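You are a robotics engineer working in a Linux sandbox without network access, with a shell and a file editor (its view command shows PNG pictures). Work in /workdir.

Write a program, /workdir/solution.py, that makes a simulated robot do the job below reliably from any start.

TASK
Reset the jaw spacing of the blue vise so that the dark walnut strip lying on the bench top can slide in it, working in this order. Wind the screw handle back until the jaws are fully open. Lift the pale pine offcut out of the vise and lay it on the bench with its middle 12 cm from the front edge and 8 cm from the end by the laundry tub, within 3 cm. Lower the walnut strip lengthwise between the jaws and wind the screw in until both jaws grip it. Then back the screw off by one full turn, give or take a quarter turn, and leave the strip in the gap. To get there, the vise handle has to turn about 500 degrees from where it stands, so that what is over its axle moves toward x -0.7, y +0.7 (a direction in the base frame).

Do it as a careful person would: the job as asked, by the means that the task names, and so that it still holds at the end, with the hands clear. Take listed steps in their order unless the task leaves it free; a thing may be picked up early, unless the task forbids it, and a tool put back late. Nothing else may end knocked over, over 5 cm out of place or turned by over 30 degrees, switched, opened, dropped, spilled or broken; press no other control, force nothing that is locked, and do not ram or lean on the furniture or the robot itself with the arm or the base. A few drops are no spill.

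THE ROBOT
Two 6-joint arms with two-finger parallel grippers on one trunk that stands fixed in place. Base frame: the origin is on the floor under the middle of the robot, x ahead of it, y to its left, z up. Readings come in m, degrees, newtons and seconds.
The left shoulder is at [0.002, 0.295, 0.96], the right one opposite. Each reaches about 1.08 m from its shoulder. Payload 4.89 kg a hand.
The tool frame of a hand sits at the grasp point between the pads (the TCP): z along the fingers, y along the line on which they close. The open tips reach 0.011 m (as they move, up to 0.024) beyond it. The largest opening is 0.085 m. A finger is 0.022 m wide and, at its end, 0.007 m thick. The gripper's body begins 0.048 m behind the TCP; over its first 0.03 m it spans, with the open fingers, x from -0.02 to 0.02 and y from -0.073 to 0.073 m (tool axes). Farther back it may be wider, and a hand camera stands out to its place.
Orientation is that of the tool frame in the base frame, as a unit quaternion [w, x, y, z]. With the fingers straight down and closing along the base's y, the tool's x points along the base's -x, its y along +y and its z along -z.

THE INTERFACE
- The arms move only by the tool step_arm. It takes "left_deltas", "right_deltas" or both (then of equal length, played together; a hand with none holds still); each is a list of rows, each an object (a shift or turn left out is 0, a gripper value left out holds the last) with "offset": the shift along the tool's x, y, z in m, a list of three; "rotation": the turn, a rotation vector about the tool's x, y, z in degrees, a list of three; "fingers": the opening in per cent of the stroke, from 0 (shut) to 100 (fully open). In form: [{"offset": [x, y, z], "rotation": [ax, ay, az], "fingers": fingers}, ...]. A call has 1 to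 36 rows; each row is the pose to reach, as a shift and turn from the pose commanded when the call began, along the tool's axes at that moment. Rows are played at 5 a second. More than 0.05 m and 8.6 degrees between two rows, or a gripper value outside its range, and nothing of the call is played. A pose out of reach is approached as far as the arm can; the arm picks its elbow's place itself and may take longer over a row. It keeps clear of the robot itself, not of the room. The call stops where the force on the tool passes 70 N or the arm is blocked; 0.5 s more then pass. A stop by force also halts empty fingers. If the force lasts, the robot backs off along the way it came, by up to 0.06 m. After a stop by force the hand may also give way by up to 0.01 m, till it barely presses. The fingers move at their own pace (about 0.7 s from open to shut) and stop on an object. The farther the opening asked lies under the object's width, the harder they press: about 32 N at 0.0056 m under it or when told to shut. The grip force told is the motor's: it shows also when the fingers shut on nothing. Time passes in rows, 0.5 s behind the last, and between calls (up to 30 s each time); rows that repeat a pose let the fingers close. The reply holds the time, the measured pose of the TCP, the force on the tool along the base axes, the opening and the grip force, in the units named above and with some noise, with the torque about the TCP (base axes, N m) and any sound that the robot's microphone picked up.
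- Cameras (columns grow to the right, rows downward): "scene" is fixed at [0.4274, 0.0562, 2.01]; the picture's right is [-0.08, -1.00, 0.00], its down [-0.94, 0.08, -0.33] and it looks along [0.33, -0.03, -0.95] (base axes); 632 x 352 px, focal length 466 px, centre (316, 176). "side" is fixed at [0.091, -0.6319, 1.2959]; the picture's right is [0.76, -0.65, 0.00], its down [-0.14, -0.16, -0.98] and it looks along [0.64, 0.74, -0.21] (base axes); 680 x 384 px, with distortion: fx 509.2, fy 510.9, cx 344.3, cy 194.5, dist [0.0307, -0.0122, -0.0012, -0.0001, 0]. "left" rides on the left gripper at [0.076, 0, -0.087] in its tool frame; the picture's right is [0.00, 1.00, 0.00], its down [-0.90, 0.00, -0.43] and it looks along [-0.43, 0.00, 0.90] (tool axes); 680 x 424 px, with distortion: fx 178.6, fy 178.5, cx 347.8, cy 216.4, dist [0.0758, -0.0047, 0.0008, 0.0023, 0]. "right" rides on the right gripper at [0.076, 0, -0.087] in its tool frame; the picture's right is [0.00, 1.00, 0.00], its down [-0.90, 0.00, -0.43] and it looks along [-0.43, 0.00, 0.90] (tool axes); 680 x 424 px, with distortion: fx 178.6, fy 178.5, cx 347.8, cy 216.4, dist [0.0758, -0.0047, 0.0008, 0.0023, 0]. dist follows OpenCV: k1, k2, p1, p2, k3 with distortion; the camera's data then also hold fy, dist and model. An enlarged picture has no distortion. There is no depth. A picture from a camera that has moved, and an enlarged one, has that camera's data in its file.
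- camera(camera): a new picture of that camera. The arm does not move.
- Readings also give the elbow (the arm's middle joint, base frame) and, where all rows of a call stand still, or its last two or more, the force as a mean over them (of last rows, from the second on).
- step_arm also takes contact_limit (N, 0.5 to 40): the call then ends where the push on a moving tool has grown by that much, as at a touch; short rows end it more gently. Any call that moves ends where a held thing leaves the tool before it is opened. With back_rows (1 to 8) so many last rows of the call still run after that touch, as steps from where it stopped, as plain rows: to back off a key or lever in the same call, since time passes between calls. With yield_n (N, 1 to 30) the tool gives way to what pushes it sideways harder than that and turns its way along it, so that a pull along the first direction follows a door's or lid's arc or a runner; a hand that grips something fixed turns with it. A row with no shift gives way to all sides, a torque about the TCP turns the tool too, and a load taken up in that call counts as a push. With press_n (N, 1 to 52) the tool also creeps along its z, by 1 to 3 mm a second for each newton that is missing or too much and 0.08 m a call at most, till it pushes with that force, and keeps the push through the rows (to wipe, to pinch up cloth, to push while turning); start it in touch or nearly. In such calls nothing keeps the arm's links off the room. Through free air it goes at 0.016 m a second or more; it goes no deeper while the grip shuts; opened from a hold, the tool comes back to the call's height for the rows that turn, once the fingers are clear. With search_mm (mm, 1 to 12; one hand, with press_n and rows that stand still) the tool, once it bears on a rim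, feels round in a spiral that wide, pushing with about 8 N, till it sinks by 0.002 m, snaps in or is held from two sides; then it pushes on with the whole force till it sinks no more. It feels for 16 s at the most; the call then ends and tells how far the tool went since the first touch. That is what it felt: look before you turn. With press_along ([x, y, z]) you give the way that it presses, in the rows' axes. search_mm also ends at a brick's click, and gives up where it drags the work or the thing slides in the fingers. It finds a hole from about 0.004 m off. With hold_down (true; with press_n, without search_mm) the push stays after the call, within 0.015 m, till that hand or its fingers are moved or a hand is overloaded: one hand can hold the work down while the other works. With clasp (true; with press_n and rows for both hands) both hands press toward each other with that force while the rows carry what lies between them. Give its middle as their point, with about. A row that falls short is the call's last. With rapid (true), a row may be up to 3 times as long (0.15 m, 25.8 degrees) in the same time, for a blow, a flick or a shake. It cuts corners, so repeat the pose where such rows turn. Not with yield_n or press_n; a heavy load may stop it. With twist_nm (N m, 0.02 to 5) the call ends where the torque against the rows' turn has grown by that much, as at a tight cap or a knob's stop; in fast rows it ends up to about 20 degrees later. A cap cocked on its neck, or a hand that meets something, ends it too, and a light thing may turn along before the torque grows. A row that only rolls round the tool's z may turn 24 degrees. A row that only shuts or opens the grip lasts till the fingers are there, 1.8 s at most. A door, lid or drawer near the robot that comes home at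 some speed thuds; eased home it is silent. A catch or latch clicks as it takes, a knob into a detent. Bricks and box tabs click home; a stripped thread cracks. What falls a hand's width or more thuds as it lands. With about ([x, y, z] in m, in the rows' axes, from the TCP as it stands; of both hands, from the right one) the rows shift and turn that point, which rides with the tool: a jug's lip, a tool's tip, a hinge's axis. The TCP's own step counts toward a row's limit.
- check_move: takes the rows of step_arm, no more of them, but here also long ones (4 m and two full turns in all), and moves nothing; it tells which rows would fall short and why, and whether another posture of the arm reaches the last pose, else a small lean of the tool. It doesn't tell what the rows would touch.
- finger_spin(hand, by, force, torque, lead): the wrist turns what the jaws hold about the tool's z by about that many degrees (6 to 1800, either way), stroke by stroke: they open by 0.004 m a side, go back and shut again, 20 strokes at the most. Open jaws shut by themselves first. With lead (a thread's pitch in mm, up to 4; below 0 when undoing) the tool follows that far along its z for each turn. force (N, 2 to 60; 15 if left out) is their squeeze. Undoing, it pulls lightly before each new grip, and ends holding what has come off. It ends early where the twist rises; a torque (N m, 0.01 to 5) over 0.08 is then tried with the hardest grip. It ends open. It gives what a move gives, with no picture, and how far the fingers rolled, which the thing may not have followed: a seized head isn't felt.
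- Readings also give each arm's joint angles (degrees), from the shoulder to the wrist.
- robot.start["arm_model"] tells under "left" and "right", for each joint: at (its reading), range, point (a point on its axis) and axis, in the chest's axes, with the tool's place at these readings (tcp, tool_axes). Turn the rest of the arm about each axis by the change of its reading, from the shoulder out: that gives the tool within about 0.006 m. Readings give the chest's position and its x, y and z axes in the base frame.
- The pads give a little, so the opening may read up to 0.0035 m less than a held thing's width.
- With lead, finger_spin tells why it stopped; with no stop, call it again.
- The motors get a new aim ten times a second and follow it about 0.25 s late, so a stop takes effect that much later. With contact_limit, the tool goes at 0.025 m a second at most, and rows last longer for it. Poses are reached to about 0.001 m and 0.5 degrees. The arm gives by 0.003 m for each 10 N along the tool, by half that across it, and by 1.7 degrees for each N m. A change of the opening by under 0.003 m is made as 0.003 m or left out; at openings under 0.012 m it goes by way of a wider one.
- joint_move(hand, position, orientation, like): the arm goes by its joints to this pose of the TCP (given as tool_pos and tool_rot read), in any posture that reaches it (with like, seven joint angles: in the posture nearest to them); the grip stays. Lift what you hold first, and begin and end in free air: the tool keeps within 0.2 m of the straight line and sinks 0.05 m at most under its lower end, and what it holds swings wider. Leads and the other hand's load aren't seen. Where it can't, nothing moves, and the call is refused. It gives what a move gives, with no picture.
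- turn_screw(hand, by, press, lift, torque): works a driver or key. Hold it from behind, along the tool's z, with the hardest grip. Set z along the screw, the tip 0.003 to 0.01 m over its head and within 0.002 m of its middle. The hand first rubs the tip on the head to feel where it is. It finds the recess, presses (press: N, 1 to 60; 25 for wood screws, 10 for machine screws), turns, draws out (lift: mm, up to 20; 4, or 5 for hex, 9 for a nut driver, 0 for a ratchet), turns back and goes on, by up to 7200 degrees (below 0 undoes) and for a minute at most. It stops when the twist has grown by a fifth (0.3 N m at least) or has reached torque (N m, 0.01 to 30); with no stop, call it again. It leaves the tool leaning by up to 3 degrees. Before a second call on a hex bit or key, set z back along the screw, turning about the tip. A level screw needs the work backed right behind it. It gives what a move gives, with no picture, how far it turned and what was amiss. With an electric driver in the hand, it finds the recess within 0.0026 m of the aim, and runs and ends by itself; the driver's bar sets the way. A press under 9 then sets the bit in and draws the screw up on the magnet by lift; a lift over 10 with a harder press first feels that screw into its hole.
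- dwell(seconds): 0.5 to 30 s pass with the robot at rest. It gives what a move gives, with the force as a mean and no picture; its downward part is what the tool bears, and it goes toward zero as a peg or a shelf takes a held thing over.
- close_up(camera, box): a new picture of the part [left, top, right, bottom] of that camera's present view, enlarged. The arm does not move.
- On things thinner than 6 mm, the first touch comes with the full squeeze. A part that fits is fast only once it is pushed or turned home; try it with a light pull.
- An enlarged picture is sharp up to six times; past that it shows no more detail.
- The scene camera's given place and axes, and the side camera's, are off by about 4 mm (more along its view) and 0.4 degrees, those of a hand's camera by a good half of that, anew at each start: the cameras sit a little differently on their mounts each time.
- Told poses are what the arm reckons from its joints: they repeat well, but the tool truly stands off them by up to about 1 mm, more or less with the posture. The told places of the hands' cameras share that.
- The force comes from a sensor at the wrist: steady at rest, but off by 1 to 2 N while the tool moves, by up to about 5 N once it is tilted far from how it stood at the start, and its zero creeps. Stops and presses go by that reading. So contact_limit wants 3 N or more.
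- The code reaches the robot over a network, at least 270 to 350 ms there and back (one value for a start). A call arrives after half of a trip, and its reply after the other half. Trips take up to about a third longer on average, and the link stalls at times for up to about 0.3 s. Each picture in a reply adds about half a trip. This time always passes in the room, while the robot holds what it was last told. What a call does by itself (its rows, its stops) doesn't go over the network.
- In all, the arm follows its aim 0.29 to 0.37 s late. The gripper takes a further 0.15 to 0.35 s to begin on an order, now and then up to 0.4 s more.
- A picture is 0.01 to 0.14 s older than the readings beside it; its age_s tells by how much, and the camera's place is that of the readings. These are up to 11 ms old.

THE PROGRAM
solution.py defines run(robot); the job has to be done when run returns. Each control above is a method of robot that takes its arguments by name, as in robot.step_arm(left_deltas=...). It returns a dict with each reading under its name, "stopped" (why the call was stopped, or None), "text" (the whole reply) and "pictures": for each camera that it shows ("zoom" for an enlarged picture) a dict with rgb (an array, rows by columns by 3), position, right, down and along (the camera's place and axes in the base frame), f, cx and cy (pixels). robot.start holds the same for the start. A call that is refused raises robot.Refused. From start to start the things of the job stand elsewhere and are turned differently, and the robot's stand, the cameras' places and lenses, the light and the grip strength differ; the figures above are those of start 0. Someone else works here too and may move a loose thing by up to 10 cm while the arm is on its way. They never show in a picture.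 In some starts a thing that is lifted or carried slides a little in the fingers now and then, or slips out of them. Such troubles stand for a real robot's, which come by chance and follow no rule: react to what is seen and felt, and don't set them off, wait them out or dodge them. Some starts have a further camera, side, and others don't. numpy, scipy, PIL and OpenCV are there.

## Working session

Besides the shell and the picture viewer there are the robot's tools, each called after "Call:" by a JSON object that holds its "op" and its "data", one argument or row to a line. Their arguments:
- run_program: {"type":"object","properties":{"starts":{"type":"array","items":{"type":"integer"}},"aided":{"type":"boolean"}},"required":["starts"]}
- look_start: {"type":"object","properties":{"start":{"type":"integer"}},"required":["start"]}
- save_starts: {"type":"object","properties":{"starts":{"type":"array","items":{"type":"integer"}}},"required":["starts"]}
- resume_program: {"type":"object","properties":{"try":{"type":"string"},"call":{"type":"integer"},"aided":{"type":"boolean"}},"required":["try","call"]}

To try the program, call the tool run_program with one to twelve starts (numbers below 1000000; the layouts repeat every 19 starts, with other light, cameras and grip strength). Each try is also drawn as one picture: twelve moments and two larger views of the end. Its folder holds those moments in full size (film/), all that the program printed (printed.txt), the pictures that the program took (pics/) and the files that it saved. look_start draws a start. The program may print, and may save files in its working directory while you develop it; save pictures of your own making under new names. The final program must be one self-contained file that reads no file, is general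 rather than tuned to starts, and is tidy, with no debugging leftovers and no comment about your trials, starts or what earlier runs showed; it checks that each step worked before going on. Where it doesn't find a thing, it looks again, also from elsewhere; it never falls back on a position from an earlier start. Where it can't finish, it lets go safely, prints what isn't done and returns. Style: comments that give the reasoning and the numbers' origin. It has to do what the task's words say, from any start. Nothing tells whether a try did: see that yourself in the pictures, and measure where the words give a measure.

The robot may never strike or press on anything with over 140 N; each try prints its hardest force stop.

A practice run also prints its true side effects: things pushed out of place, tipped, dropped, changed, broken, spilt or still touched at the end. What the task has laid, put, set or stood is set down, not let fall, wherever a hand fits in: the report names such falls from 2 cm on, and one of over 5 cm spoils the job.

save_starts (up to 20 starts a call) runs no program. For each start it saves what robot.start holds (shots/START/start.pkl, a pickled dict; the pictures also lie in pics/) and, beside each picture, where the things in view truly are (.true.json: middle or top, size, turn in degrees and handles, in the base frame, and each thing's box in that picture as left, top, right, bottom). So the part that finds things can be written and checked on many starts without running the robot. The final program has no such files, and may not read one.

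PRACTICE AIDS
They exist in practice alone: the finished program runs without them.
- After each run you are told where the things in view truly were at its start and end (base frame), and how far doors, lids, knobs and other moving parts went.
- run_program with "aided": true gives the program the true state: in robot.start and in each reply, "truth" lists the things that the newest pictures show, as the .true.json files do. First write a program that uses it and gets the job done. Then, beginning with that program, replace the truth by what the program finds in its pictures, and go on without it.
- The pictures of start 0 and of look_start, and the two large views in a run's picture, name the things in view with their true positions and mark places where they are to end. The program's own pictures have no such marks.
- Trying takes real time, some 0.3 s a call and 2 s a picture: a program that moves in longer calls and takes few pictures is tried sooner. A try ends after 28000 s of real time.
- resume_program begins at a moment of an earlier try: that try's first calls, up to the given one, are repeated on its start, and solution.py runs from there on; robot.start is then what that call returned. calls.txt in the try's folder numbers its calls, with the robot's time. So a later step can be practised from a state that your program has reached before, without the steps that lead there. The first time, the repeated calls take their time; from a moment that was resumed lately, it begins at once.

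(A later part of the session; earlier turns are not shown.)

View /workdir/dev/m0.png

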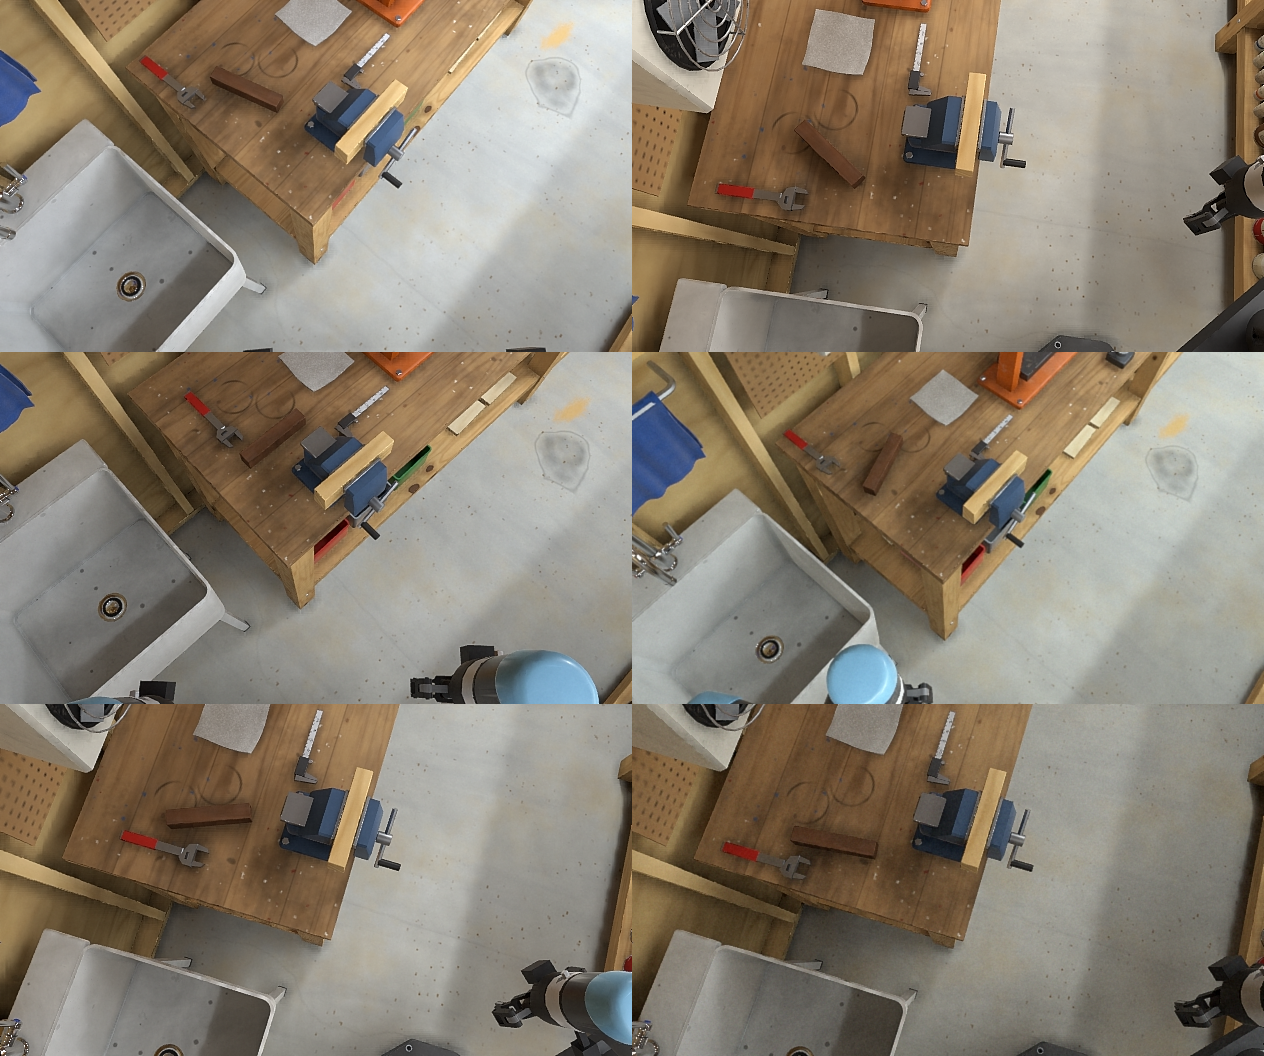

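View /workdir/dev/m1.png

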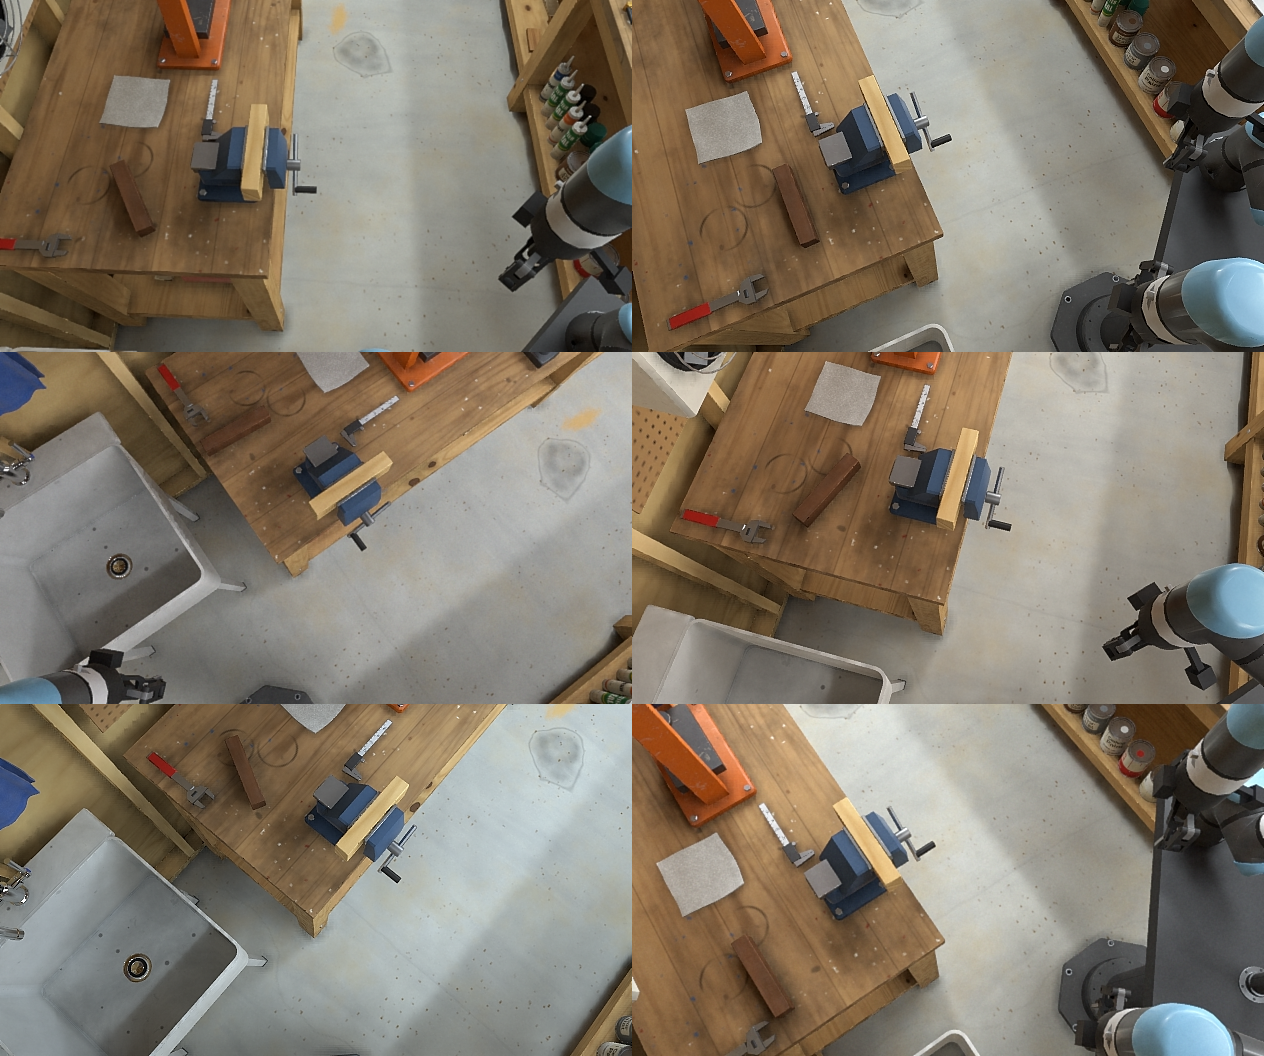

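View /workdir/dev/m2.png

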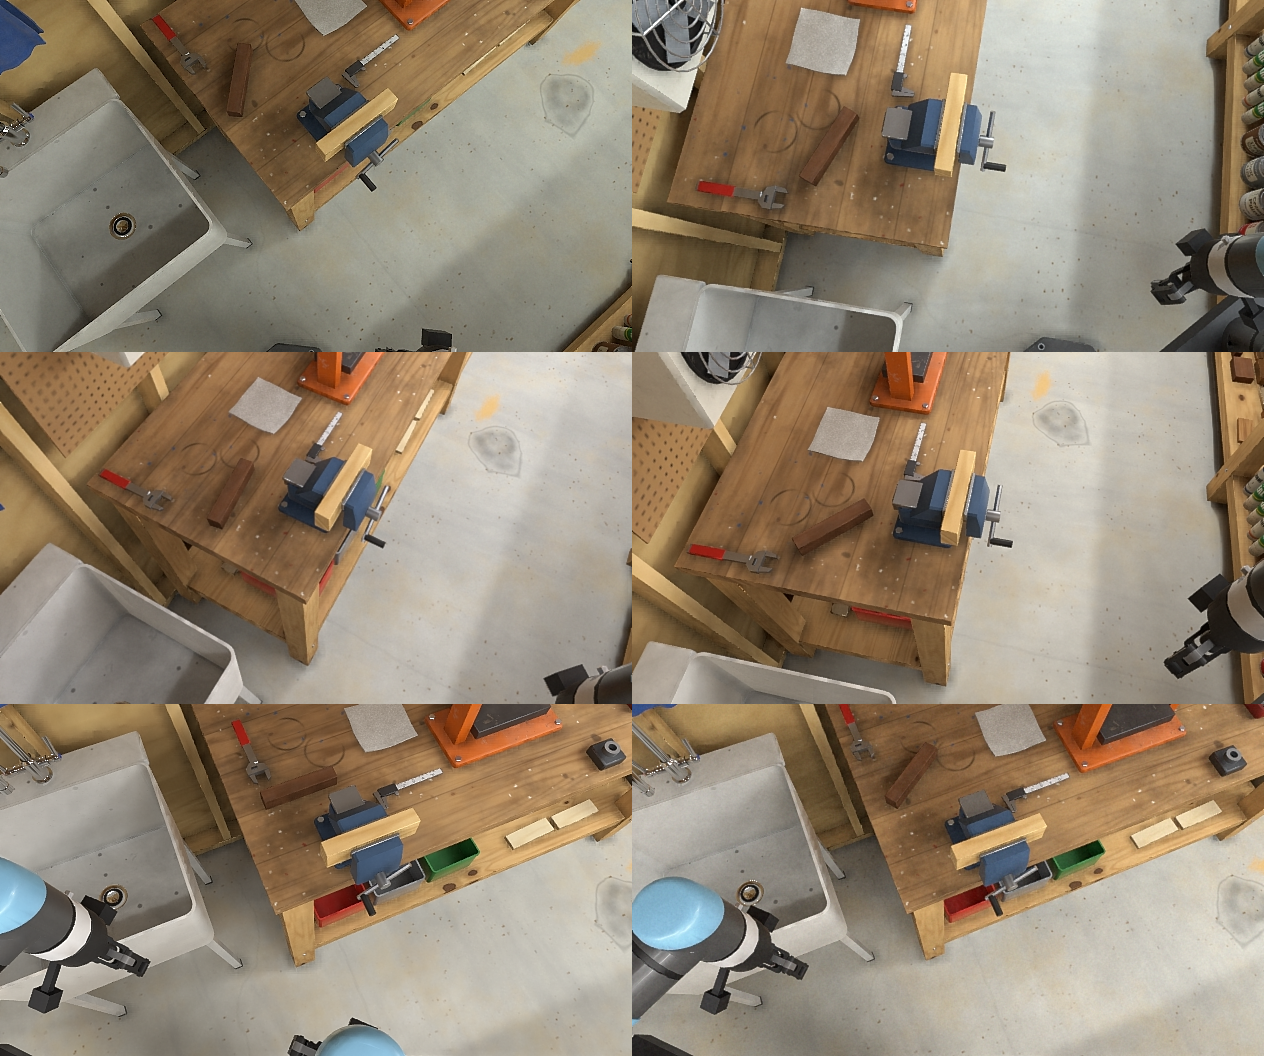

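```bash
cd /workdir; cat > dev/base.py <<'EOF'
import numpy as np, pickle, cv2
from scipy.spatial.transform import Rotation as Rot
def quat2R(q): return Rot.from_quat([q[1],q[2],q[3],q[0]]).as_matrix()
def R2quat(R):
    q=Rot.from_matrix(R).as_quat(); return [float(q[3]),float(q[0]),float(q[1]),float(q[2])]
def unit(v): v=np.asarray(v,float); return v/np.linalg.norm(v)
def frame(z,y):
    z=unit(z); y=np.asarray(y,float); y=unit(y-z*(y@z)); return np.c_[np.cross(y,z),y,z]
class Bot:
    def __init__(s,robot):
        s.r=robot; s.last=robot.start; s.n=0
        s.cmd={h:s.pose(h) for h in('left','right')}
    def pose(s,h): return np.array(s.last[h+'_tool_pos']),quat2R(s.last[h+'_tool_rot'])
    def rows(s,h,poses,fingers=None,**kw):
        p0,R0=s.cmd[h]; rows=[]
        for p,R in poses:
            d={'offset':[float(x) for x in R0.T@(p-p0)],'rotation':[float(x) for x in Rot.from_matrix(R0.T@R).as_rotvec(degrees=True)]}
            if fingers is not None: d['fingers']=fingers
            rows.append(d)
        s.last=s.r.step_arm(**{h+'_deltas':rows},**kw)
        s.cmd[h]=s.pose(h) if s.last['stopped'] else poses[-1]
        return s.last
    def move(s,h,p,R=None,fingers=None,step=0.04,astep=8,**kw):
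        p0,R0=s.cmd[h]; p=np.array(p,float)
        if R is None: R=R0
        rv=Rot.from_matrix(R0.T@R).as_rotvec()
        n=max(1,int(np.ceil(max(np.linalg.norm(p-p0)/step,np.degrees(np.linalg.norm(rv))/astep))))
        poses=[(p0+(p-p0)*k/n,R0@Rot.from_rotvec(rv*k/n).as_matrix()) for k in range(1,n+1)]
        for i in range(0,n,20):
            r=s.rows(h,poses[i:i+20],fingers,**kw)
            if r['stopped']: print('STOP',r['stopped']); break
        return r
    def show(s,h,tag=''):
        r=s.last
        print(tag,'t',r['t'],'pos',r[h+'_tool_pos'],'F',r[h+'_wrist_force'],'M',r[h+'_moment'],'w',r[h+'_width'],r[h+'_grip_force'],'q',r[h+'_joint angles'],'stop',r['stopped'])
    def save(s,name,pic):
        pickle.dump(pic,open(name+'.pkl','wb'))
EOF
cat dev/base.py > solution.py; cat >> solution.py <<'EOF'
def run(robot):
    b=Bot(robot)
    r=robot.close_up(camera='scene',box=[290,60,440,200]); print(r['text']); print({k:(v if k!='rgb' else v.shape) for k,v in r['pictures']['zoom'].items()}); print(list(r))
    r=robot.close_up(camera='side',box=[410,200,570,330]); print({k:(v if k!='rgb' else v.shape) for k,v in r['pictures']['zoom'].items()})
    u=unit([1,-1,0]); v=unit([1,1,0]); Z=np.array([0,0,1.])
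    piv=np.array([0.826,-0.164,0.97])
    R=frame(v*np.cos(0.3)-Z*np.sin(0.3),u)
    print(R)
    r=b.move('right',piv-0.2*v+0.1*Z,R); print(r['text']); print(list(r['pictures']))
    r=robot.camera(camera='right')
    r=robot.close_up(camera='right',box=[240,100,460,300]); print({k:(v if k!='rgb' else v.shape) for k,v in r['pictures']['zoom'].items()})
    R=frame(u*np.cos(0.5)-Z*np.sin(0.5),-v)
    r=b.move('left',np.array([0.887,-0.103,1.15])-0.22*u,R); print(r['text'])
    r=robot.camera(camera='left')
    r=robot.close_up(camera='left',box=[240,100,460,300])
    print(robot.check_move(left_deltas=[{'offset':[0,0,0.5]}]))
EOF
```

```text
(no output)
```

Call:
{"op": "run_program", "data": {
  "starts": [0],
  "aided": true
}}

```text
start 0: the program ran to its end; ended at 13 s after 9 calls; force stops 0; side effects: none; picture: runs/002_start0/film.png
truly, at the start (base frame, m): vise handle middle [0.813, -0.161, 0.96], turned to 499.8 degrees (shut 0.0, open 2820.0); pine offcut middle [0.887, -0.103, 1.03], turned 135.0 degrees; walnut offcut middle [1.059, 0.195, 0.919], turned -121.0 degrees
truly, at the end (base frame, m): vise handle middle [0.813, -0.161, 0.96], turned to 499.8 degrees (shut 0.0, open 2820.0); pine offcut middle [0.887, -0.103, 1.03], turned 135.0 degrees; machine bench front top [1.86, -0.969, 0.9], turned 135.0 degrees; walnut offcut middle [1.059, 0.195, 0.919], turned -121.0 degrees; vise jaw middle [0.894, -0.096, 0.988], slid to 0.0083 (shut 0.0, open 0.047)
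truly, parts that move: vise handle turns from 0 (shut) to 2820 (open) degrees: 499.8 at the start, 499.8 to 499.8 on the way, 499.8 at the end; vise jaw slides from 0 (shut) to 47 (open) mm: 8.3 at the start, 8.3 to 8.3 on the way, 8.3 at the end
ght_width: 0.0852
right_grip_force: 0.0
right_joint angles: [-22.8, 17.4, 0.0, 122.4, 190.0, 28.0, 143.7]
right_elbow: [0.1799, -0.4631, 1.366]
right joints allow a turn about the tool's z of: [30.0, -320.0]
chest position: [0.0003, -0.0001, 0.9599]
chest axes: [[1.0, 0.0, -0.0001], [0.0, 1.0, 0.0], [0.0001, 0.0, 1.0]]
[]
{'position': array([ 0.642 , -0.3485,  1.1672]), 'right': array([ 0.7055, -0.7087, -0.0023]), 'down': array([-0.4832, -0.4785, -0.7332]), 'along': array([ 0.5185,  0.5183, -0.68  ]), 'f': 386.7, 'cx': 336.5, 'cy': 245.2, 'age_s': 0.037, 'rgb': (423, 680, 3)}
t: 11.3
left_tool_pos: [0.731, 0.053, 1.1503]
left_tool_rot: [0.197, 0.795, -0.33, 0.469]
left_wrist_force: [0.3, -1.4, -0.6]
left_moment: [-0.02, -0.05, 0.23]
left_width: 0.0852
left_grip_force: 0.0
left_joint angles: [8.8, 19.5, 0.0, 97.2, 172.4, 58.5, 160.6]
left_elbow: [0.2001, 0.3912, 1.361]
right_tool_pos: [0.6848, -0.3059, 1.0699]
right_tool_rot: [-0.226, 0.745, 0.308, 0.547]
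right_wrist_force: [0.0, -1.0, 1.6]
right_moment: [0.03, 0.09, 0.15]
right_width: 0.0852
right_grip_force: 0.1
right_joint angles: [-22.8, 17.5, 0.0, 122.4, 190.3, 28.0, 143.8]
right_elbow: [0.18, -0.4629, 1.3652]
left joints allow a turn about the tool's z of: [330.0, -10.0]
chest position: [0.0003, -0.0001, 0.9599]
chest axes: [[1.0, -0.0001, -0.0001], [0.0001, 1.0, 0.0], [0.0001, 0.0, 1.0]]
{'stopped': None, 'text': 'left hand would fall short: row 1 (row 1: joint 3 at its end (1 is at the shoulder); short by 0.126 m and 0.0 degrees; no clear posture reaches the last pose from here)', 'left hand would fall short': 'row 1 (row 1: joint 3 at its end (1 is at the shoulder); short by 0.126 m and 0.0 degrees; no clear posture reaches the last pose from here)', 'truth': [{'name': 'vise handle', 'centre': [0.813, -0.161, 0.96], 'handles': [[0.769, -0.156, 0.931]], 'moves': 'turns', 'axis': [0.71, 0.71, 0.0], 'pivot': [0.826, -0.164, 0.97], 'now': 499.8, 'shut_open': [0.0, 2820.0]}, {'name': 'pine offcut', 'centre': [0.887, -0.103, 1.03], 'size': [0.22, 0.038, 0.06], 'yaw': 135.0, 'tilt': 0, 'foot_top_z': [1.0, 1.06]}, {'name': 'machine bench front', 'top': [1.86, -0.969, 0.9], 'size': [3.0, 0.2], 'yaw': 135.0}, {'name': 'walnut offcut', 'centre': [1.059, 0.195, 0.919], 'size': [0.2, 0.038, 0.038], 'yaw': -121.0, 'tilt': 0, 'foot_top_z': [0.9, 0.938]}, {'name': 'vise jaw', 'centre': [0.894, -0.096, 0.988], 'moves': 'slides', 'axis': [0.71, 0.71, 0.0], 'now': 0.0083, 'shut_open': [0.0, 0.047]}], 'pictures': {}}
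```

```bash
cd /workdir; ls -R runs/002_start0; cat runs/002_start0/calls.txt; head -60 runs/002_start0/printed.txt | cut -c1-400
```

```text
runs/002_start0:
calls.txt
film
film.png
pics
printed.txt
solution.py

runs/002_start0/film:
00_0s.png
01_0s.png
02_6s.png
03_6s.png
04_6s.png
05_6s.png
06_11s.png
07_11s.png
08_11s.png
09_11s.png
10_13s.png
11_13s.png

runs/002_start0/pics:
000_left.json
000_left.png
000_right.json
000_right.png
000_scene.json
000_scene.png
000_side.json
000_side.png
001_zoom.json
001_zoom.png
002_zoom.json
002_zoom.png
005_right.json
005_right.png
006_zoom.json
006_zoom.png
009_left.json
009_left.png
010_zoom.json
010_zoom.png
1 0.2 s close_up
2 0.7 s close_up
3 5.7 s step_arm
4 6.0 s camera
5 6.6 s close_up
6 11.3 s step_arm
7 11.6 s camera
8 12.1 s close_up
9 12.7 s check_move
2.51 times; it has an f, cx and cy of its own
{'position': array([0.4274, 0.0562, 2.01  ]), 'right': array([-0.0808, -0.9967,  0.    ]), 'down': array([-0.942 ,  0.0764, -0.3268]), 'along': array([ 0.3257, -0.0264, -0.9451]), 'f': 1172.3, 'cx': 192.8, 'cy': 291.7, 'age_s': 0.062, 'rgb': (352, 632, 3)}
['stopped', 'text', '2.51 times; it has an f, cx and cy of its own', 'truth', 'pictures']
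{'position': array([ 0.091 , -0.6319,  1.2959]), 'right': array([ 0.7601, -0.6498,  0.    ]), 'down': array([-0.1369, -0.1602, -0.9775]), 'along': array([ 0.6352,  0.743 , -0.2107]), 'f': 1514.8, 'cx': -91.6, 'cy': -16.4, 'age_s': 0.063, 'rgb': (385, 680, 3)}
[[ 2.08964342e-01  7.07106781e-01  6.75524910e-01]
 [ 2.08964342e-01 -7.07106781e-01  6.75524910e-01]
 [ 9.55336489e-01 -3.55896049e-18 -2.95520207e-01]]
t: 5.7
left_tool_pos: [0.3655, 0.1312, 1.305]
left_tool_rot: [0.001, 0.0, 1.0, 0.0]
left_wrist_force: [0.6, 0.4, -0.2]
left_moment: [-0.05, 0.09, 0.0]
left_width: 0.0852
left_grip_force: 0.1
left_joint angles: [24.8, -7.7, 0.0, 72.7, 65.0, 90.0, 24.8]
left_elbow: [0.005, 0.4381, 1.381]
right_tool_pos: [0.6846, -0.3058, 1.0701]
right_tool_rot: [-0.226, 0.745, 0.308, 0.546]
right_wrist_force: [-0.3, -0.4, 1.9]
right_moment: [-0.05, 0.1, 0.05]
right_width: 0.0852
right_grip_force: 0.0
right_joint angles: [-22.8, 17.4, 0.0, 122.4, 190.0, 28.0, 143.7]
right_elbow: [0.1799, -0.4631, 1.366]
right joints allow a turn about the tool's z of: [30.0, -320.0]
chest position: [0.0003, -0.0001, 0.9599]
chest axes: [[1.0, 0.0, -0.0001], [0.0, 1.0, 0.0], [0.0001, 0.0, 1.0]]
[]
{'position': array([ 0.642 , -0.3485,  1.1672]), 'right': array([ 0.7055, -0.7087, -0.0023]), 'down': array([-0.4832, -0.4785, -0.7332]), 'along': array([ 0.5185,  0.5183, -0.68  ]), 'f': 386.7, 'cx': 336.5, 'cy': 245.2, 'age_s': 0.037, 'rgb': (423, 680, 3)}
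t: 11.3
left_tool_pos: [0.731, 0.053, 1.1503]
left_tool_rot: [0.197, 0.795, -0.33, 0.469]
left_wrist_force: [0.3, -1.4, -0.6]
left_moment: [-0.02, -0.05, 0.23]
left_width: 0.0852
left_grip_force: 0.0
left_joint angles: [8.8, 19.5, 0.0, 97.2, 172.4, 58.5, 160.6]
left_elbow: [0.2001, 0.3912, 1.361]
right_tool_pos: [0.6848, -0.3059, 1.0699]
right_tool_rot: [-0.226, 0.745, 0.308, 0.547]
right_wrist_force: [0.0, -1.0, 1.6]
right_moment: [0.03, 0.09, 0.15]
right_width: 0.0852
right_grip_force: 0.1
right_joint angles: [-22.8, 17.5, 0.0, 122.4, 190.3, 28.0, 143.8]
right_elbow: [0.18, -0.4629, 1.3652]
left joints allow a turn about the tool's z of: [330.0, -10.0]
chest position: [0.0003, -0.0001, 0.9599]
chest axes: [[1.0, -0.0001, -0.0001], [0.0001, 1.0, 0.0], [0.0001, 0.0, 1.0]]
{'stopped': None, 'text': 'left hand would fall short: row 1 (row 1: joint 3 at its end (1 is at the shoulder); short by 0.126 m and 0.0 degrees; no clear posture reaches the last pose from here)', 'left hand would fall short': 'row 1 (row 1: joint 3 at its end (1 is at the shoulder); short by 0.126 m and 0.0 degrees; no clear posture reaches the last pose from here)', 'truth': [{'name': 'vise han
```

View /workdir/runs/002_start0/pics/001_zoom.png

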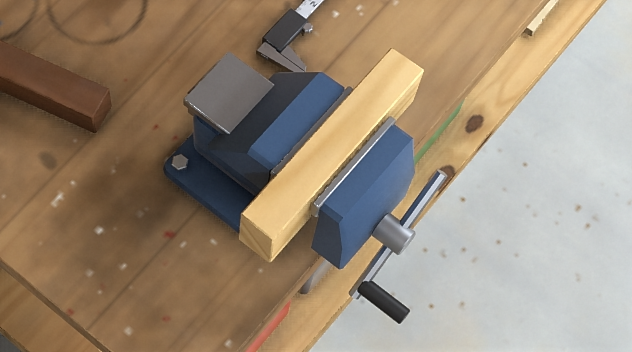

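View /workdir/runs/002_start0/pics/002_zoom.png

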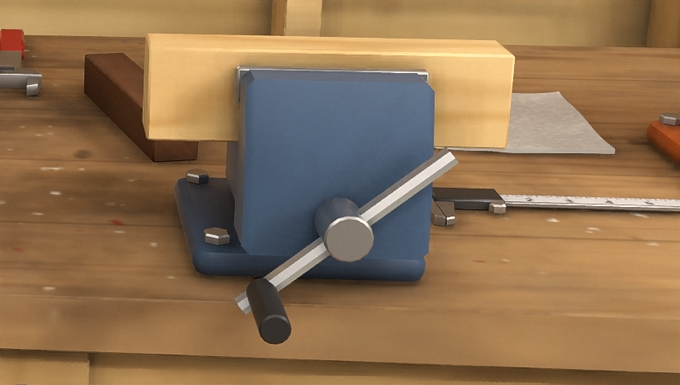

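View /workdir/runs/002_start0/pics/006_zoom.png

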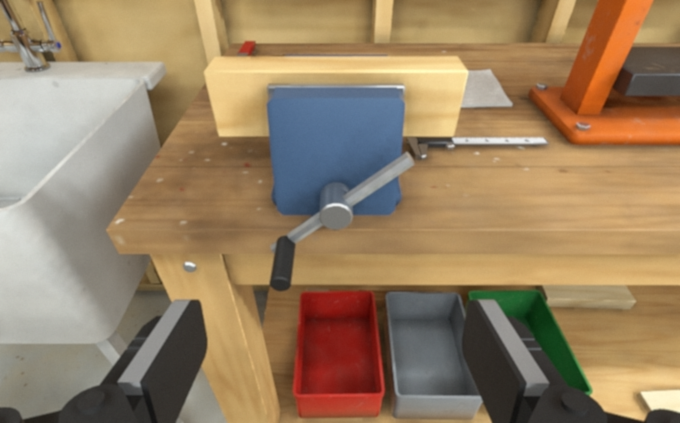

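View /workdir/runs/002_start0/pics/010_zoom.png

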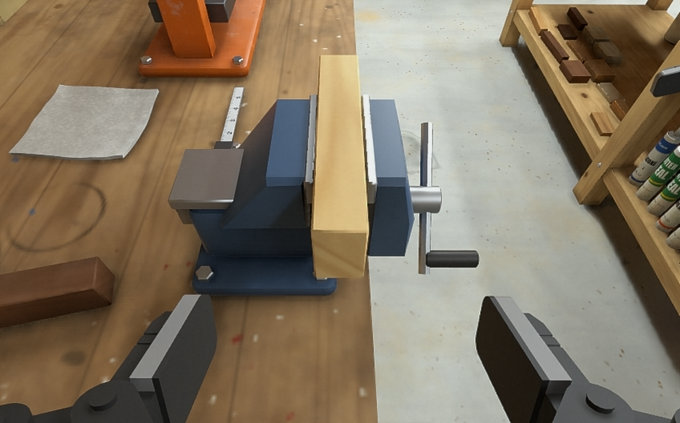

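View /workdir/runs/002_start0/film.png

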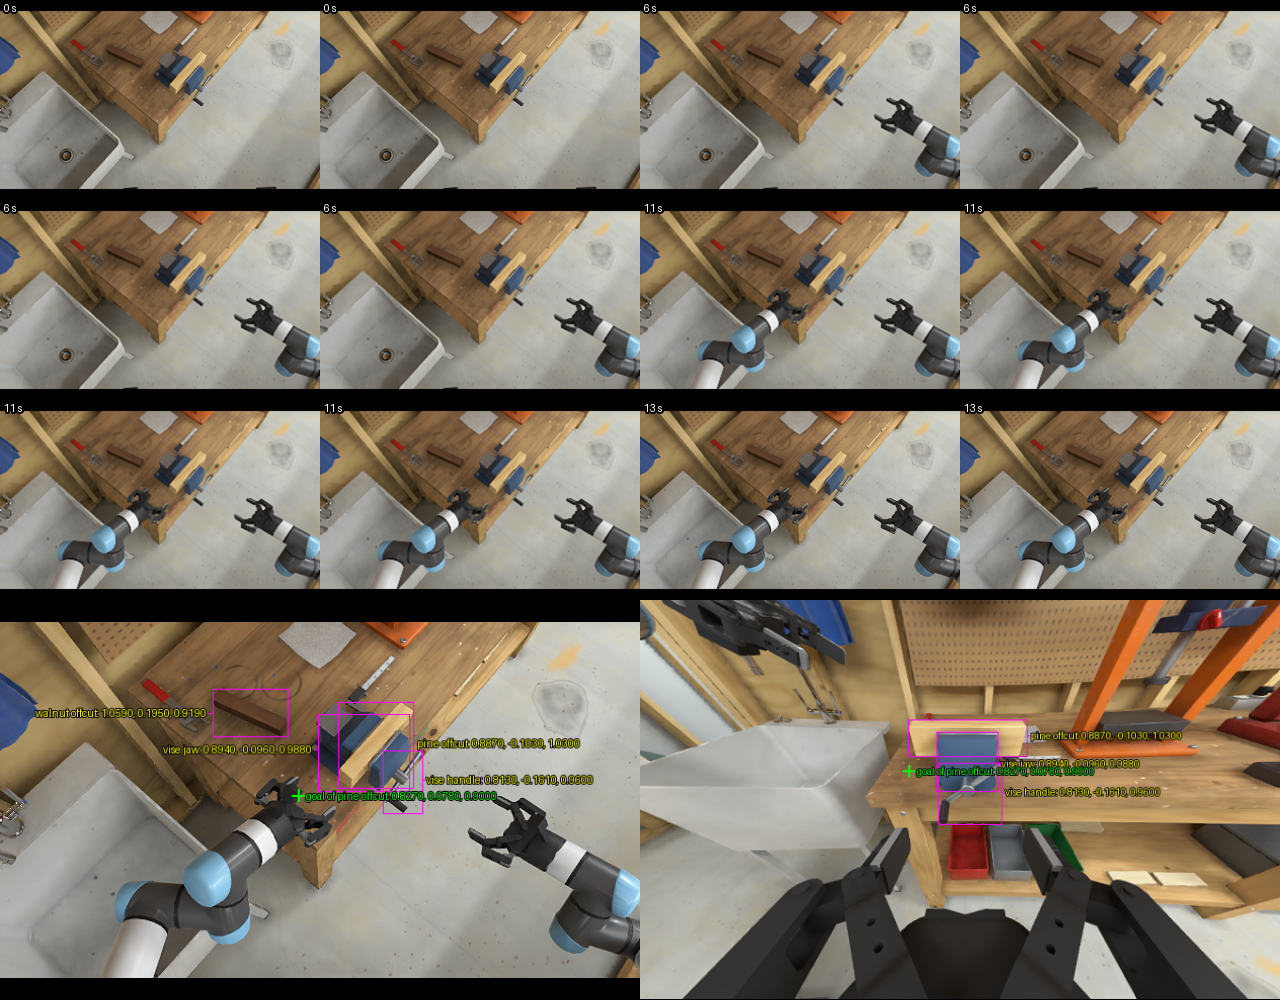

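```bash
cd /workdir; cat > dev/geo.py <<'EOF'
import json, numpy as np, cv2
from PIL import Image
def load(path):
    p=json.load(open(path+'.json')); 
    for k in('position','right','down','along'): p[k]=np.array(p[k])
    p['rgb']=np.array(Image.open(path+'.png').convert('RGB')); return p
def ray(p,x,y):
    if 'dist' in p:
        K=np.array([[p['f'],0,p['cx']],[0,p.get('fy',p['f']),p['cy']],[0,0,1]])
        a,b=cv2.undistortPoints(np.array([[[x,y]]],float),K,np.array(p['dist'],float))[0,0]
    else: a,b=(x-p['cx'])/p['f'],(y-p['cy'])/p['f']
    d=p['along']+a*p['right']+b*p['down']; return d/np.linalg.norm(d)
def tri(obs):
    A=np.zeros((3,3));b=np.zeros(3)
    for p,x,y in obs:
        d=ray(p,x,y);M=np.eye(3)-np.outer(d,d);A+=M;b+=M@p['position']
    X=np.linalg.solve(A,b)
    return X,[float(np.linalg.norm(np.cross(X-p['position'],ray(p,x,y)))) for p,x,y in obs]
U=np.array([1,-1,0])/2**.5;V=np.array([1,1,0])/2**.5;Z=np.array([0,0,1.])
def uvz(X): return np.round([X@U,X@V,X[2]],4)
def onplane(p,x,y,n,c):
    d=ray(p,x,y); return p['position']+d*(c-n@p['position'])/(n@d)
EOF
cd dev; python3 -c "
from geo import *
r=load('../runs/002_start0/pics/006_zoom');l=load('../runs/002_start0/pics/010_zoom');s=load('../runs/002_start0/pics/002_zoom')
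for n,o in dict(hub=[(r,337,216),(l,440,199)],knob=[(r,280,284),(l,478,260)],pineTLfront=[(r,206,70),(l,367,232)],pineTRfront=[(r,468,70),(l,358,55)],pineBLfront=[(r,219,136),(l,363,277)],
  plateL=[(r,268,87),(l,375,178)],plateR=[(r,404,87),(l,369,96)],jawBL=[(r,278,214),(l,406,254)]).items():
    X,e=tri(o);print(n,uvz(X),np.round(e,4))
for n,(x,y) in dict(fixL=(305,179),fixR=(310,96),bl=(268,178),br=(279,99)).items(): print(n,uvz(onplane(l,x,y,Z,1.045)))
for n,(x,y) in dict(e1=(379,420),e2=(356,5)).items(): print(n,uvz(onplane(l,x,y,Z,0.9)))
for n,(x,y) in dict(e1=(109,229),e2=(660,229),e3=(205,85)).items(): print(n,uvz(onplane(r,x,y,Z,0.9)))
"

```

```text
hub [0.7006 0.45   0.9738] [0.0004 0.0004]
knob [0.6544 0.4115 0.9352] [0.0012 0.0012]
pineTLfront [0.5948 0.5336 1.0582] [0.0006 0.0006]
pineTRfront [0.8073 0.531  1.0602] [0.0015 0.0015]
pineBLfront [0.5941 0.5327 1.0014] [0.0001 0.0001]
plateL [0.6476 0.5232 1.0509] [0.0027 0.0027]
plateR [0.7559 0.5224 1.0498] [0.0013 0.0013]
jawBL [0.6487 0.485  0.9501] [0.0017 0.0017]
fixL [0.6563 0.5773 1.045 ]
fixR [0.7658 0.5772 1.045 ]
bl [0.6576 0.606  1.045 ]
br [0.7611 0.6059 1.045 ]
e1 [0.5118 0.5169 0.9   ]
e2 [1.3062 0.5089 0.9   ]
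e1 [0.4579 0.5222 0.9   ]
e2 [1.0438 0.5193 0.9   ]
e3 [0.4595 0.9303 0.9   ]
```

```bash
cd /workdir; cat dev/base.py > solution.py; cat >> solution.py <<'EOF'
def run(robot):
    b=Bot(robot)
    u=unit([1,-1,0]); v=unit([1,1,0]); Z=np.array([0,0,1.])
    def knob(a,a0=220.2): 
        t=np.radians(a); return (0.7+0.06*np.cos(t))*u+(0.422-0.006*(a-a0)/360)*v+(0.97+0.06*np.sin(t))*Z
    R=frame(v,u)
    b.move('right',knob(220.2)-0.1*v+0.05*Z,R,fingers=45); b.show('right')
    b.move('right',knob(220.2)-0.05*v,R); b.show('right')
    robot.camera(camera='right')
    b.move('right',knob(220.2),R,step=0.01); b.show('right')
    r=b.rows('right',[b.cmd['right']]*4,fingers=45); b.show('right'); F0=np.array(r['right_wrist_force'])
    r=b.rows('right',[b.cmd['right']]*5,fingers=0); b.show('right'); print(r['text'])
    robot.close_up(camera='right',box=[240,150,460,300])
    a=220.2
    while a<760:
        r=b.rows('right',[(knob(a+k*10),R) for k in (1,2,3)]); a+=30
        F=np.array(r['right_wrist_force'])-F0; t=np.radians(a)
        rad=np.cos(t)*u+np.sin(t)*Z; tan=-np.sin(t)*u+np.cos(t)*Z
        tr=[x for x in r.get('truth',[]) if x['name']=='vise handle']
        print(round(a),'rad %.1f tan %.1f ax %.1f'%(F@rad,F@tan,F@v),'Mv %.2f'%(np.array(r['right_moment'])@v),'w',r['right_width'],r['right_grip_force'],np.round((b.pose('right')[0]-knob(a))@np.c_[rad,tan,v],4),r['stopped'],tr and tr[0]['now'],r['t'])
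        if r['stopped'] or abs(F@tan)>25: break
        if int(a)%120==10: robot.close_up(camera='right',box=[240,150,460,300])
    print(r['text'])
    robot.close_up(camera='right',box=[240,150,460,300])
EOF
```

```text
(no output)
```

Call:
{"op": "run_program", "data": {
  "starts": [0],
  "aided": true
}}

```text
start 0: the program ran to its end; ended at 19 s after 11 calls; force stops 0; side effects: vise handle is still touched; picture: runs/003_start0/film.png
truly, at the start (base frame, m): vise handle middle [0.813, -0.161, 0.96], turned to 499.8 degrees (shut 0.0, open 2820.0); pine offcut middle [0.887, -0.103, 1.03], turned 135.0 degrees; walnut offcut middle [1.059, 0.195, 0.919], turned -121.0 degrees
truly, at the end (base frame, m): vise handle middle [0.822, -0.172, 0.955], turned to 437.7 degrees (shut 0.0, open 2820.0); pine offcut middle [0.886, -0.104, 1.03], turned 135.0 degrees; walnut offcut middle [1.059, 0.195, 0.919], turned -121.0 degrees; vise jaw middle [0.893, -0.097, 0.988], slid to 0.0073 (shut 0.0, open 0.047); second caliper slider middle [1.092, -0.093, 0.904], slid to -0.0 (shut 0.0, open 0.13); vernier caliper middle [1.125, -0.148, 0.904], turned -45.0 degrees
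truly, parts that move: vise handle turns from 0 (shut) to 2820 (open) degrees: 499.8 at the start, 437.7 to 499.8 on the way, 437.7 at the end; vise jaw slides from 0 (shut) to 47 (open) mm: 8.3 at the start, 7.3 to 8.3 on the way, 7.3 at the end; second caliper slider slides from 0 (shut) to 130 (open) mm: -0 at the start, -0 to -0 on the way, -0 at the end
038 0.1 q [-11.7, 51.1, 0.0, 109.8, 247.1, 33.3, 175.7] stop None
 t 8.9 pos [0.7492, -0.1763, 0.9458] F [-0.2, -0.8, 2.0] M [-0.06, 0.11, 0.13] w 0.038 0.0 q [-6.9, 53.2, 0.0, 102.9, 242.1, 38.0, 175.3] stop None
 t 10.7 pos [0.7492, -0.1764, 0.9456] F [-0.3, -0.8, 2.0] M [-0.05, 0.11, 0.11] w 0.038 0.0 q [-6.9, 53.2, 0.0, 102.9, 242.1, 38.0, 175.3] stop None
 t 13.2 pos [0.749, -0.1763, 0.9456] F [-1.2, -0.4, 1.9] M [-0.13, 0.01, 0.1] w 0.0164 31.9 q [-6.9, 53.2, 0.0, 102.9, 242.1, 38.0, 175.1] stop None
t: 13.2
left_tool_pos: [0.3653, 0.1313, 1.305]
left_tool_rot: [0.001, 0.0, 1.0, 0.0]
left_wrist_force: [0.0, -0.1, -0.6]
left_mean force: [-0.08, -0.18, -0.6]
left_moment: [0.01, 0.0, 0.0]
left_width: 0.0852
left_grip_force: 0.0
left_joint angles: [24.8, -7.7, 0.0, 72.7, 65.0, 90.0, 24.8]
left_elbow: [0.005, 0.4381, 1.381]
right_tool_pos: [0.749, -0.1763, 0.9456]
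right_tool_rot: [-0.257, 0.662, 0.288, 0.643]
right_wrist_force: [-1.2, -0.4, 1.9]
right_mean force: [-0.68, -0.37, 1.99]
right_moment: [-0.13, 0.01, 0.1]
right_width: 0.0164
right_grip_force: 31.9
right_joint angles: [-6.9, 53.2, 0.0, 102.9, 242.1, 38.0, 175.1]
right_elbow: [0.399, -0.454, 1.2152]
right joints allow a turn about the tool's z of: [0.0, -350.0]
chest position: [0.0002, -0.0001, 0.9599]
chest axes: [[1.0, 0.0, 0.0], [0.0, 1.0, 0.0], [0.0, 0.0, 1.0]]
250 rad -12.7 tan -4.0 ax 4.2 Mv 0.05 w 0.0 21.7 [-0.019  -0.0062 -0.0172] None 468.7 15.4
280 rad -1.3 tan -0.6 ax 0.5 Mv 0.02 w 0.0 25.8 [-0.02    0.0013 -0.0175] stopped in row 3 (right hand): the held thing left the tool; the commanded pose is now the measured one 437.7 18.0
t: 18.0
left_tool_pos: [0.3653, 0.1313, 1.305]
left_tool_rot: [0.0, 0.0, 1.0, 0.0]
left_wrist_force: [0.3, -0.2, -0.5]
left_moment: [0.02, 0.05, 0.0]
left_width: 0.0852
left_grip_force: 0.0
left_joint angles: [24.8, -7.7, 0.0, 72.7, 65.0, 90.0, 24.8]
left_elbow: [0.005, 0.4381, 1.381]
right_tool_pos: [0.7862, -0.2156, 0.9309]
right_tool_rot: [-0.263, 0.656, 0.287, 0.647]
right_wrist_force: [-0.5, 0.1, 3.2]
right_moment: [-0.03, 0.06, 0.04]
right_width: 0.0
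right_grip_force: 25.8
right_joint angles: [-10.7, 57.8, 0.0, 95.2, 240.4, 33.6, 176.3]
right_elbow: [0.415, -0.4801, 1.186]
right joints allow a turn about the tool's z of: [0.0, -350.0]
chest position: [0.0001, -0.0001, 0.9599]
chest axes: [[1.0, 0.0, 0.0001], [0.0, 1.0, -0.0001], [-0.0001, 0.0001, 1.0]]
stopped in row 3 (right hand): the held thing left the tool; the commanded pose is now the measured one
```

```bash
cd /workdir/dev; cat >> base.py <<'EOF'
ZZ=np.array([0,0,1.])
def ik(h,p,R):
    s=1 if h=='right' else -1
    B=np.array([0.06,-s*0.42,0.96]); z=R[:,2]
    W=p-0.242*z-B; r=np.hypot(W[0],W[1])
    if r<0.14: return None
    ph=np.arctan2(W[1],W[0])-s*np.arcsin(0.134/r)
    e=np.array([np.cos(ph),np.sin(ph),0]); n=np.array([-e[1],e[0],0])
    d=unit(np.cross(z,n)); P=W-0.1*d; a,hh=P@e,P[2]
    L1,L2=0.425,0.392; span=np.hypot(a,hh)
    q4=np.arccos(np.clip((span**2-L1**2-L2**2)/(2*L1*L2),-1,1))
    q2=np.arctan2(a,hh)-np.arctan2(L2*np.sin(q4),L1+L2*np.cos(q4))
    q5=q2+q4+np.pi/2-np.arctan2(d@e,d[2])
    q6=np.arccos(s*(z@n)); q7=s*np.arctan2(np.cross(-d,R[:,0])@z,-d@R[:,0])
    return np.degrees([s*ph,q2,0,q4,q5,q6,q7]),L1+L2-span
EOF
python3 -c "
from base import *
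np.set_printoptions(precision=1,suppress=True)
for h,p,q,j in [('left',[0.731, 0.053, 1.1503],[0.197, 0.795, -0.33, 0.469],[8.8, 19.5, 0.0, 97.2, 172.4, 58.5, 160.6]),('right',[0.6848, -0.3059, 1.0699],[-0.226, 0.745, 0.308, 0.547],[-22.8, 17.5, 0.0, 122.4, 190.3, 28.0, 143.8]),('right',[0.7862, -0.2156, 0.9309],[-0.263, 0.656, 0.287, 0.647],[-10.7, 57.8, 0.0, 95.2, 240.4, 33.6, 176.3]),('left',[0.3654, 0.1312, 1.3049],[0.001, 0.0, 1.0, 0.0],[24.8, -7.7, 0.0, 72.7, 65.0, 90.0, 24.8])]:
    print(ik(h,np.array(p),quat2R(q)),j)
import json
for i in range(19):
    t=[x for x in json.load(open(f'../shots/{i}/pics/000_scene.true.json'))['things'] if x['name'].startswith('waln')][0]
    c=np.array(t['centre']); out=[]
    for yaw in (t['yaw'],t['yaw']+180):
        a=np.array([np.cos(np.radians(yaw)),np.sin(np.radians(yaw)),0])
        p=c-0.075*a+[0,0,0.005]
        m=[]
        for th in (20,30,40,50,60):
            z=a*np.sin(np.radians(th))-ZZ*np.cos(np.radians(th)); R=frame(z,np.cross(ZZ,a))
            m.append(ik('left',p,R)[1]*1000)
        out.append((max(m),(yaw+180)%360-180,np.array(m)))
    out.sort(key=lambda x:-x[0]); print(i,c[:2]*100,out[0][1:],out[1][1:] if out[1][0]>-80 else '')
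"

```

```text
(array([  8.8,  19.5,   0. ,  97.2, 172.3,  58.6, 160.6]), np.float64(0.2758897824586667)) [8.8, 19.5, 0.0, 97.2, 172.4, 58.5, 160.6]
(array([-22.8,  17.5,   0. , 122.4, 190.2,  28. , 143.8]), np.float64(0.42240192077998645)) [-22.8, 17.5, 0.0, 122.4, 190.3, 28.0, 143.8]
(array([-10.7,  57.8,   0. ,  95.2, 240.5,  33.6, 176.3]), np.float64(0.2656798396692771)) [-10.7, 57.8, 0.0, 95.2, 240.4, 33.6, 176.3]
(array([24.8, -7.7,  0. , 72.8, 65.1, 90. , 24.8]), np.float64(0.15892970627813374)) [24.8, -7.7, 0.0, 72.7, 65.0, 90.0, 24.8]
0 [105.9  19.5] (59.0, array([-78.7, -69.5, -61.8, -55.9, -52.7])) 
1 [105.9  18.5] (10.0, array([ 22.2,  55.3,  81.9, 100.1, 108.5])) 
2 [102.7  10.4] (-45.0, array([ 26.7,  60.4,  88.6, 108.9, 118.5])) 
3 [105.4  19.7] (-26.0, array([ 39.8,  76.3, 106.6, 128.3, 139.4])) 
4 [108.4  16.6] (67.0, array([-134.8, -131.7, -129.3, -127.6, -126.6])) 
5 [103.4  20.9] (51.0, array([-29.2, -14.7,  -2.7,   5.7,   8.5])) 
6 [104.9  16.7] (-14.0, array([ 42.3,  79.5, 110. , 131.9, 143.6])) 
7 [102.9  11.8] (-43.0, array([ 30.7,  64.7,  93.2, 113.7, 123.5])) 
8 [102.5  22.4] (-49.0, array([ 41.3,  71.2,  96.9, 116.1, 125.7])) 
9 [106.3  15.5] (-67.0, array([-42. , -19.8,  -0.3,  15.5,  25.7])) 
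10 [108.1  19.7] (18.0, array([-6.2, 24.5, 48.9, 65.2, 71.8])) 
11 [107.3  20.7] (-43.0, array([ 2.8, 35. , 62. , 81.6, 90.8])) 
12 [102.2  21.6] (0.0, array([ 75.3, 111.5, 140.9, 161.8, 172.5])) 
13 [104.8  13.7] (-65.0, array([-25. ,  -1. ,  20. ,  36.7,  46.8])) 
14 [105.2  12.2] (-37.0, array([ 16.7,  51.9,  81.2, 102.1, 112.4])) 
15 [104.1  16.1] (-89.0, array([-78.1, -71.2, -65.5, -61.5, -60. ])) 
16 [100.9  12.2] (-45.0, array([ 48.1,  81.7, 110. , 130.4, 140.2])) 
17 [103.4  18.8] (-9.0, array([ 61.1,  98.2, 128.5, 150.3, 161.9])) 
18 [101.5  11.7] (-49.0, array([ 35.2,  67.4,  94.7, 114.5, 124. ])) 
```

```bash
cd /workdir; cat dev/base.py > solution.py; cat >> solution.py <<'EOF'
def run(robot):
    b=Bot(robot)
    u=unit([1,-1,0]); v=unit([1,1,0]); Z=np.array([0,0,1.])
    def knob(a,a0=220.2): 
        t=np.radians(a); return (0.7+0.06*np.cos(t))*u+(0.422-0.006*(a-a0)/360)*v+(0.97+0.06*np.sin(t))*Z
    R=frame(v,-u)
    b.move('right',knob(220.2)-0.1*v+0.05*Z,R,fingers=45); b.show('right')
    b.move('right',knob(220.2)-0.05*v,R); b.show('right')
    robot.camera(camera='right')
    b.move('right',knob(220.2),R,step=0.01); b.show('right')
    r=b.rows('right',[b.cmd['right']]*4,fingers=45); b.show('right'); F0=np.array(r['right_wrist_force']);M0=np.array(r['right_moment'])
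    r=b.rows('right',[b.cmd['right']]*5,fingers=0); b.show('right')
    robot.close_up(camera='right',box=[240,150,460,300])
    a=220.2
    while a<760:
        r=b.rows('right',[(knob(a+k*10),R) for k in (1,2,3)]); a+=30
        F=np.array(r['right_wrist_force'])-F0; t=np.radians(a)
        rad=np.cos(t)*u+np.sin(t)*Z; tan=-np.sin(t)*u+np.cos(t)*Z
        tr=[x for x in r.get('truth',[]) if x['name']=='vise handle']
        print(round(a),'rad %.1f tan %.1f ax %.1f'%(F@rad,F@tan,F@v),'Mv %.2f'%((np.array(r['right_moment'])-M0)@v),'w',r['right_width'],r['right_grip_force'],np.round((b.pose('right')[0]-knob(a))@np.c_[rad,tan,v],4),r['stopped'],tr and round(720-tr[0]['now'],1),r['t'])
        if r['stopped'] or abs(F@tan)>25: break
        if int(a)%120==10: robot.close_up(camera='right',box=[240,150,460,300])
    robot.close_up(camera='right',box=[240,150,460,300])
EOF
```

```text
(no output)
```

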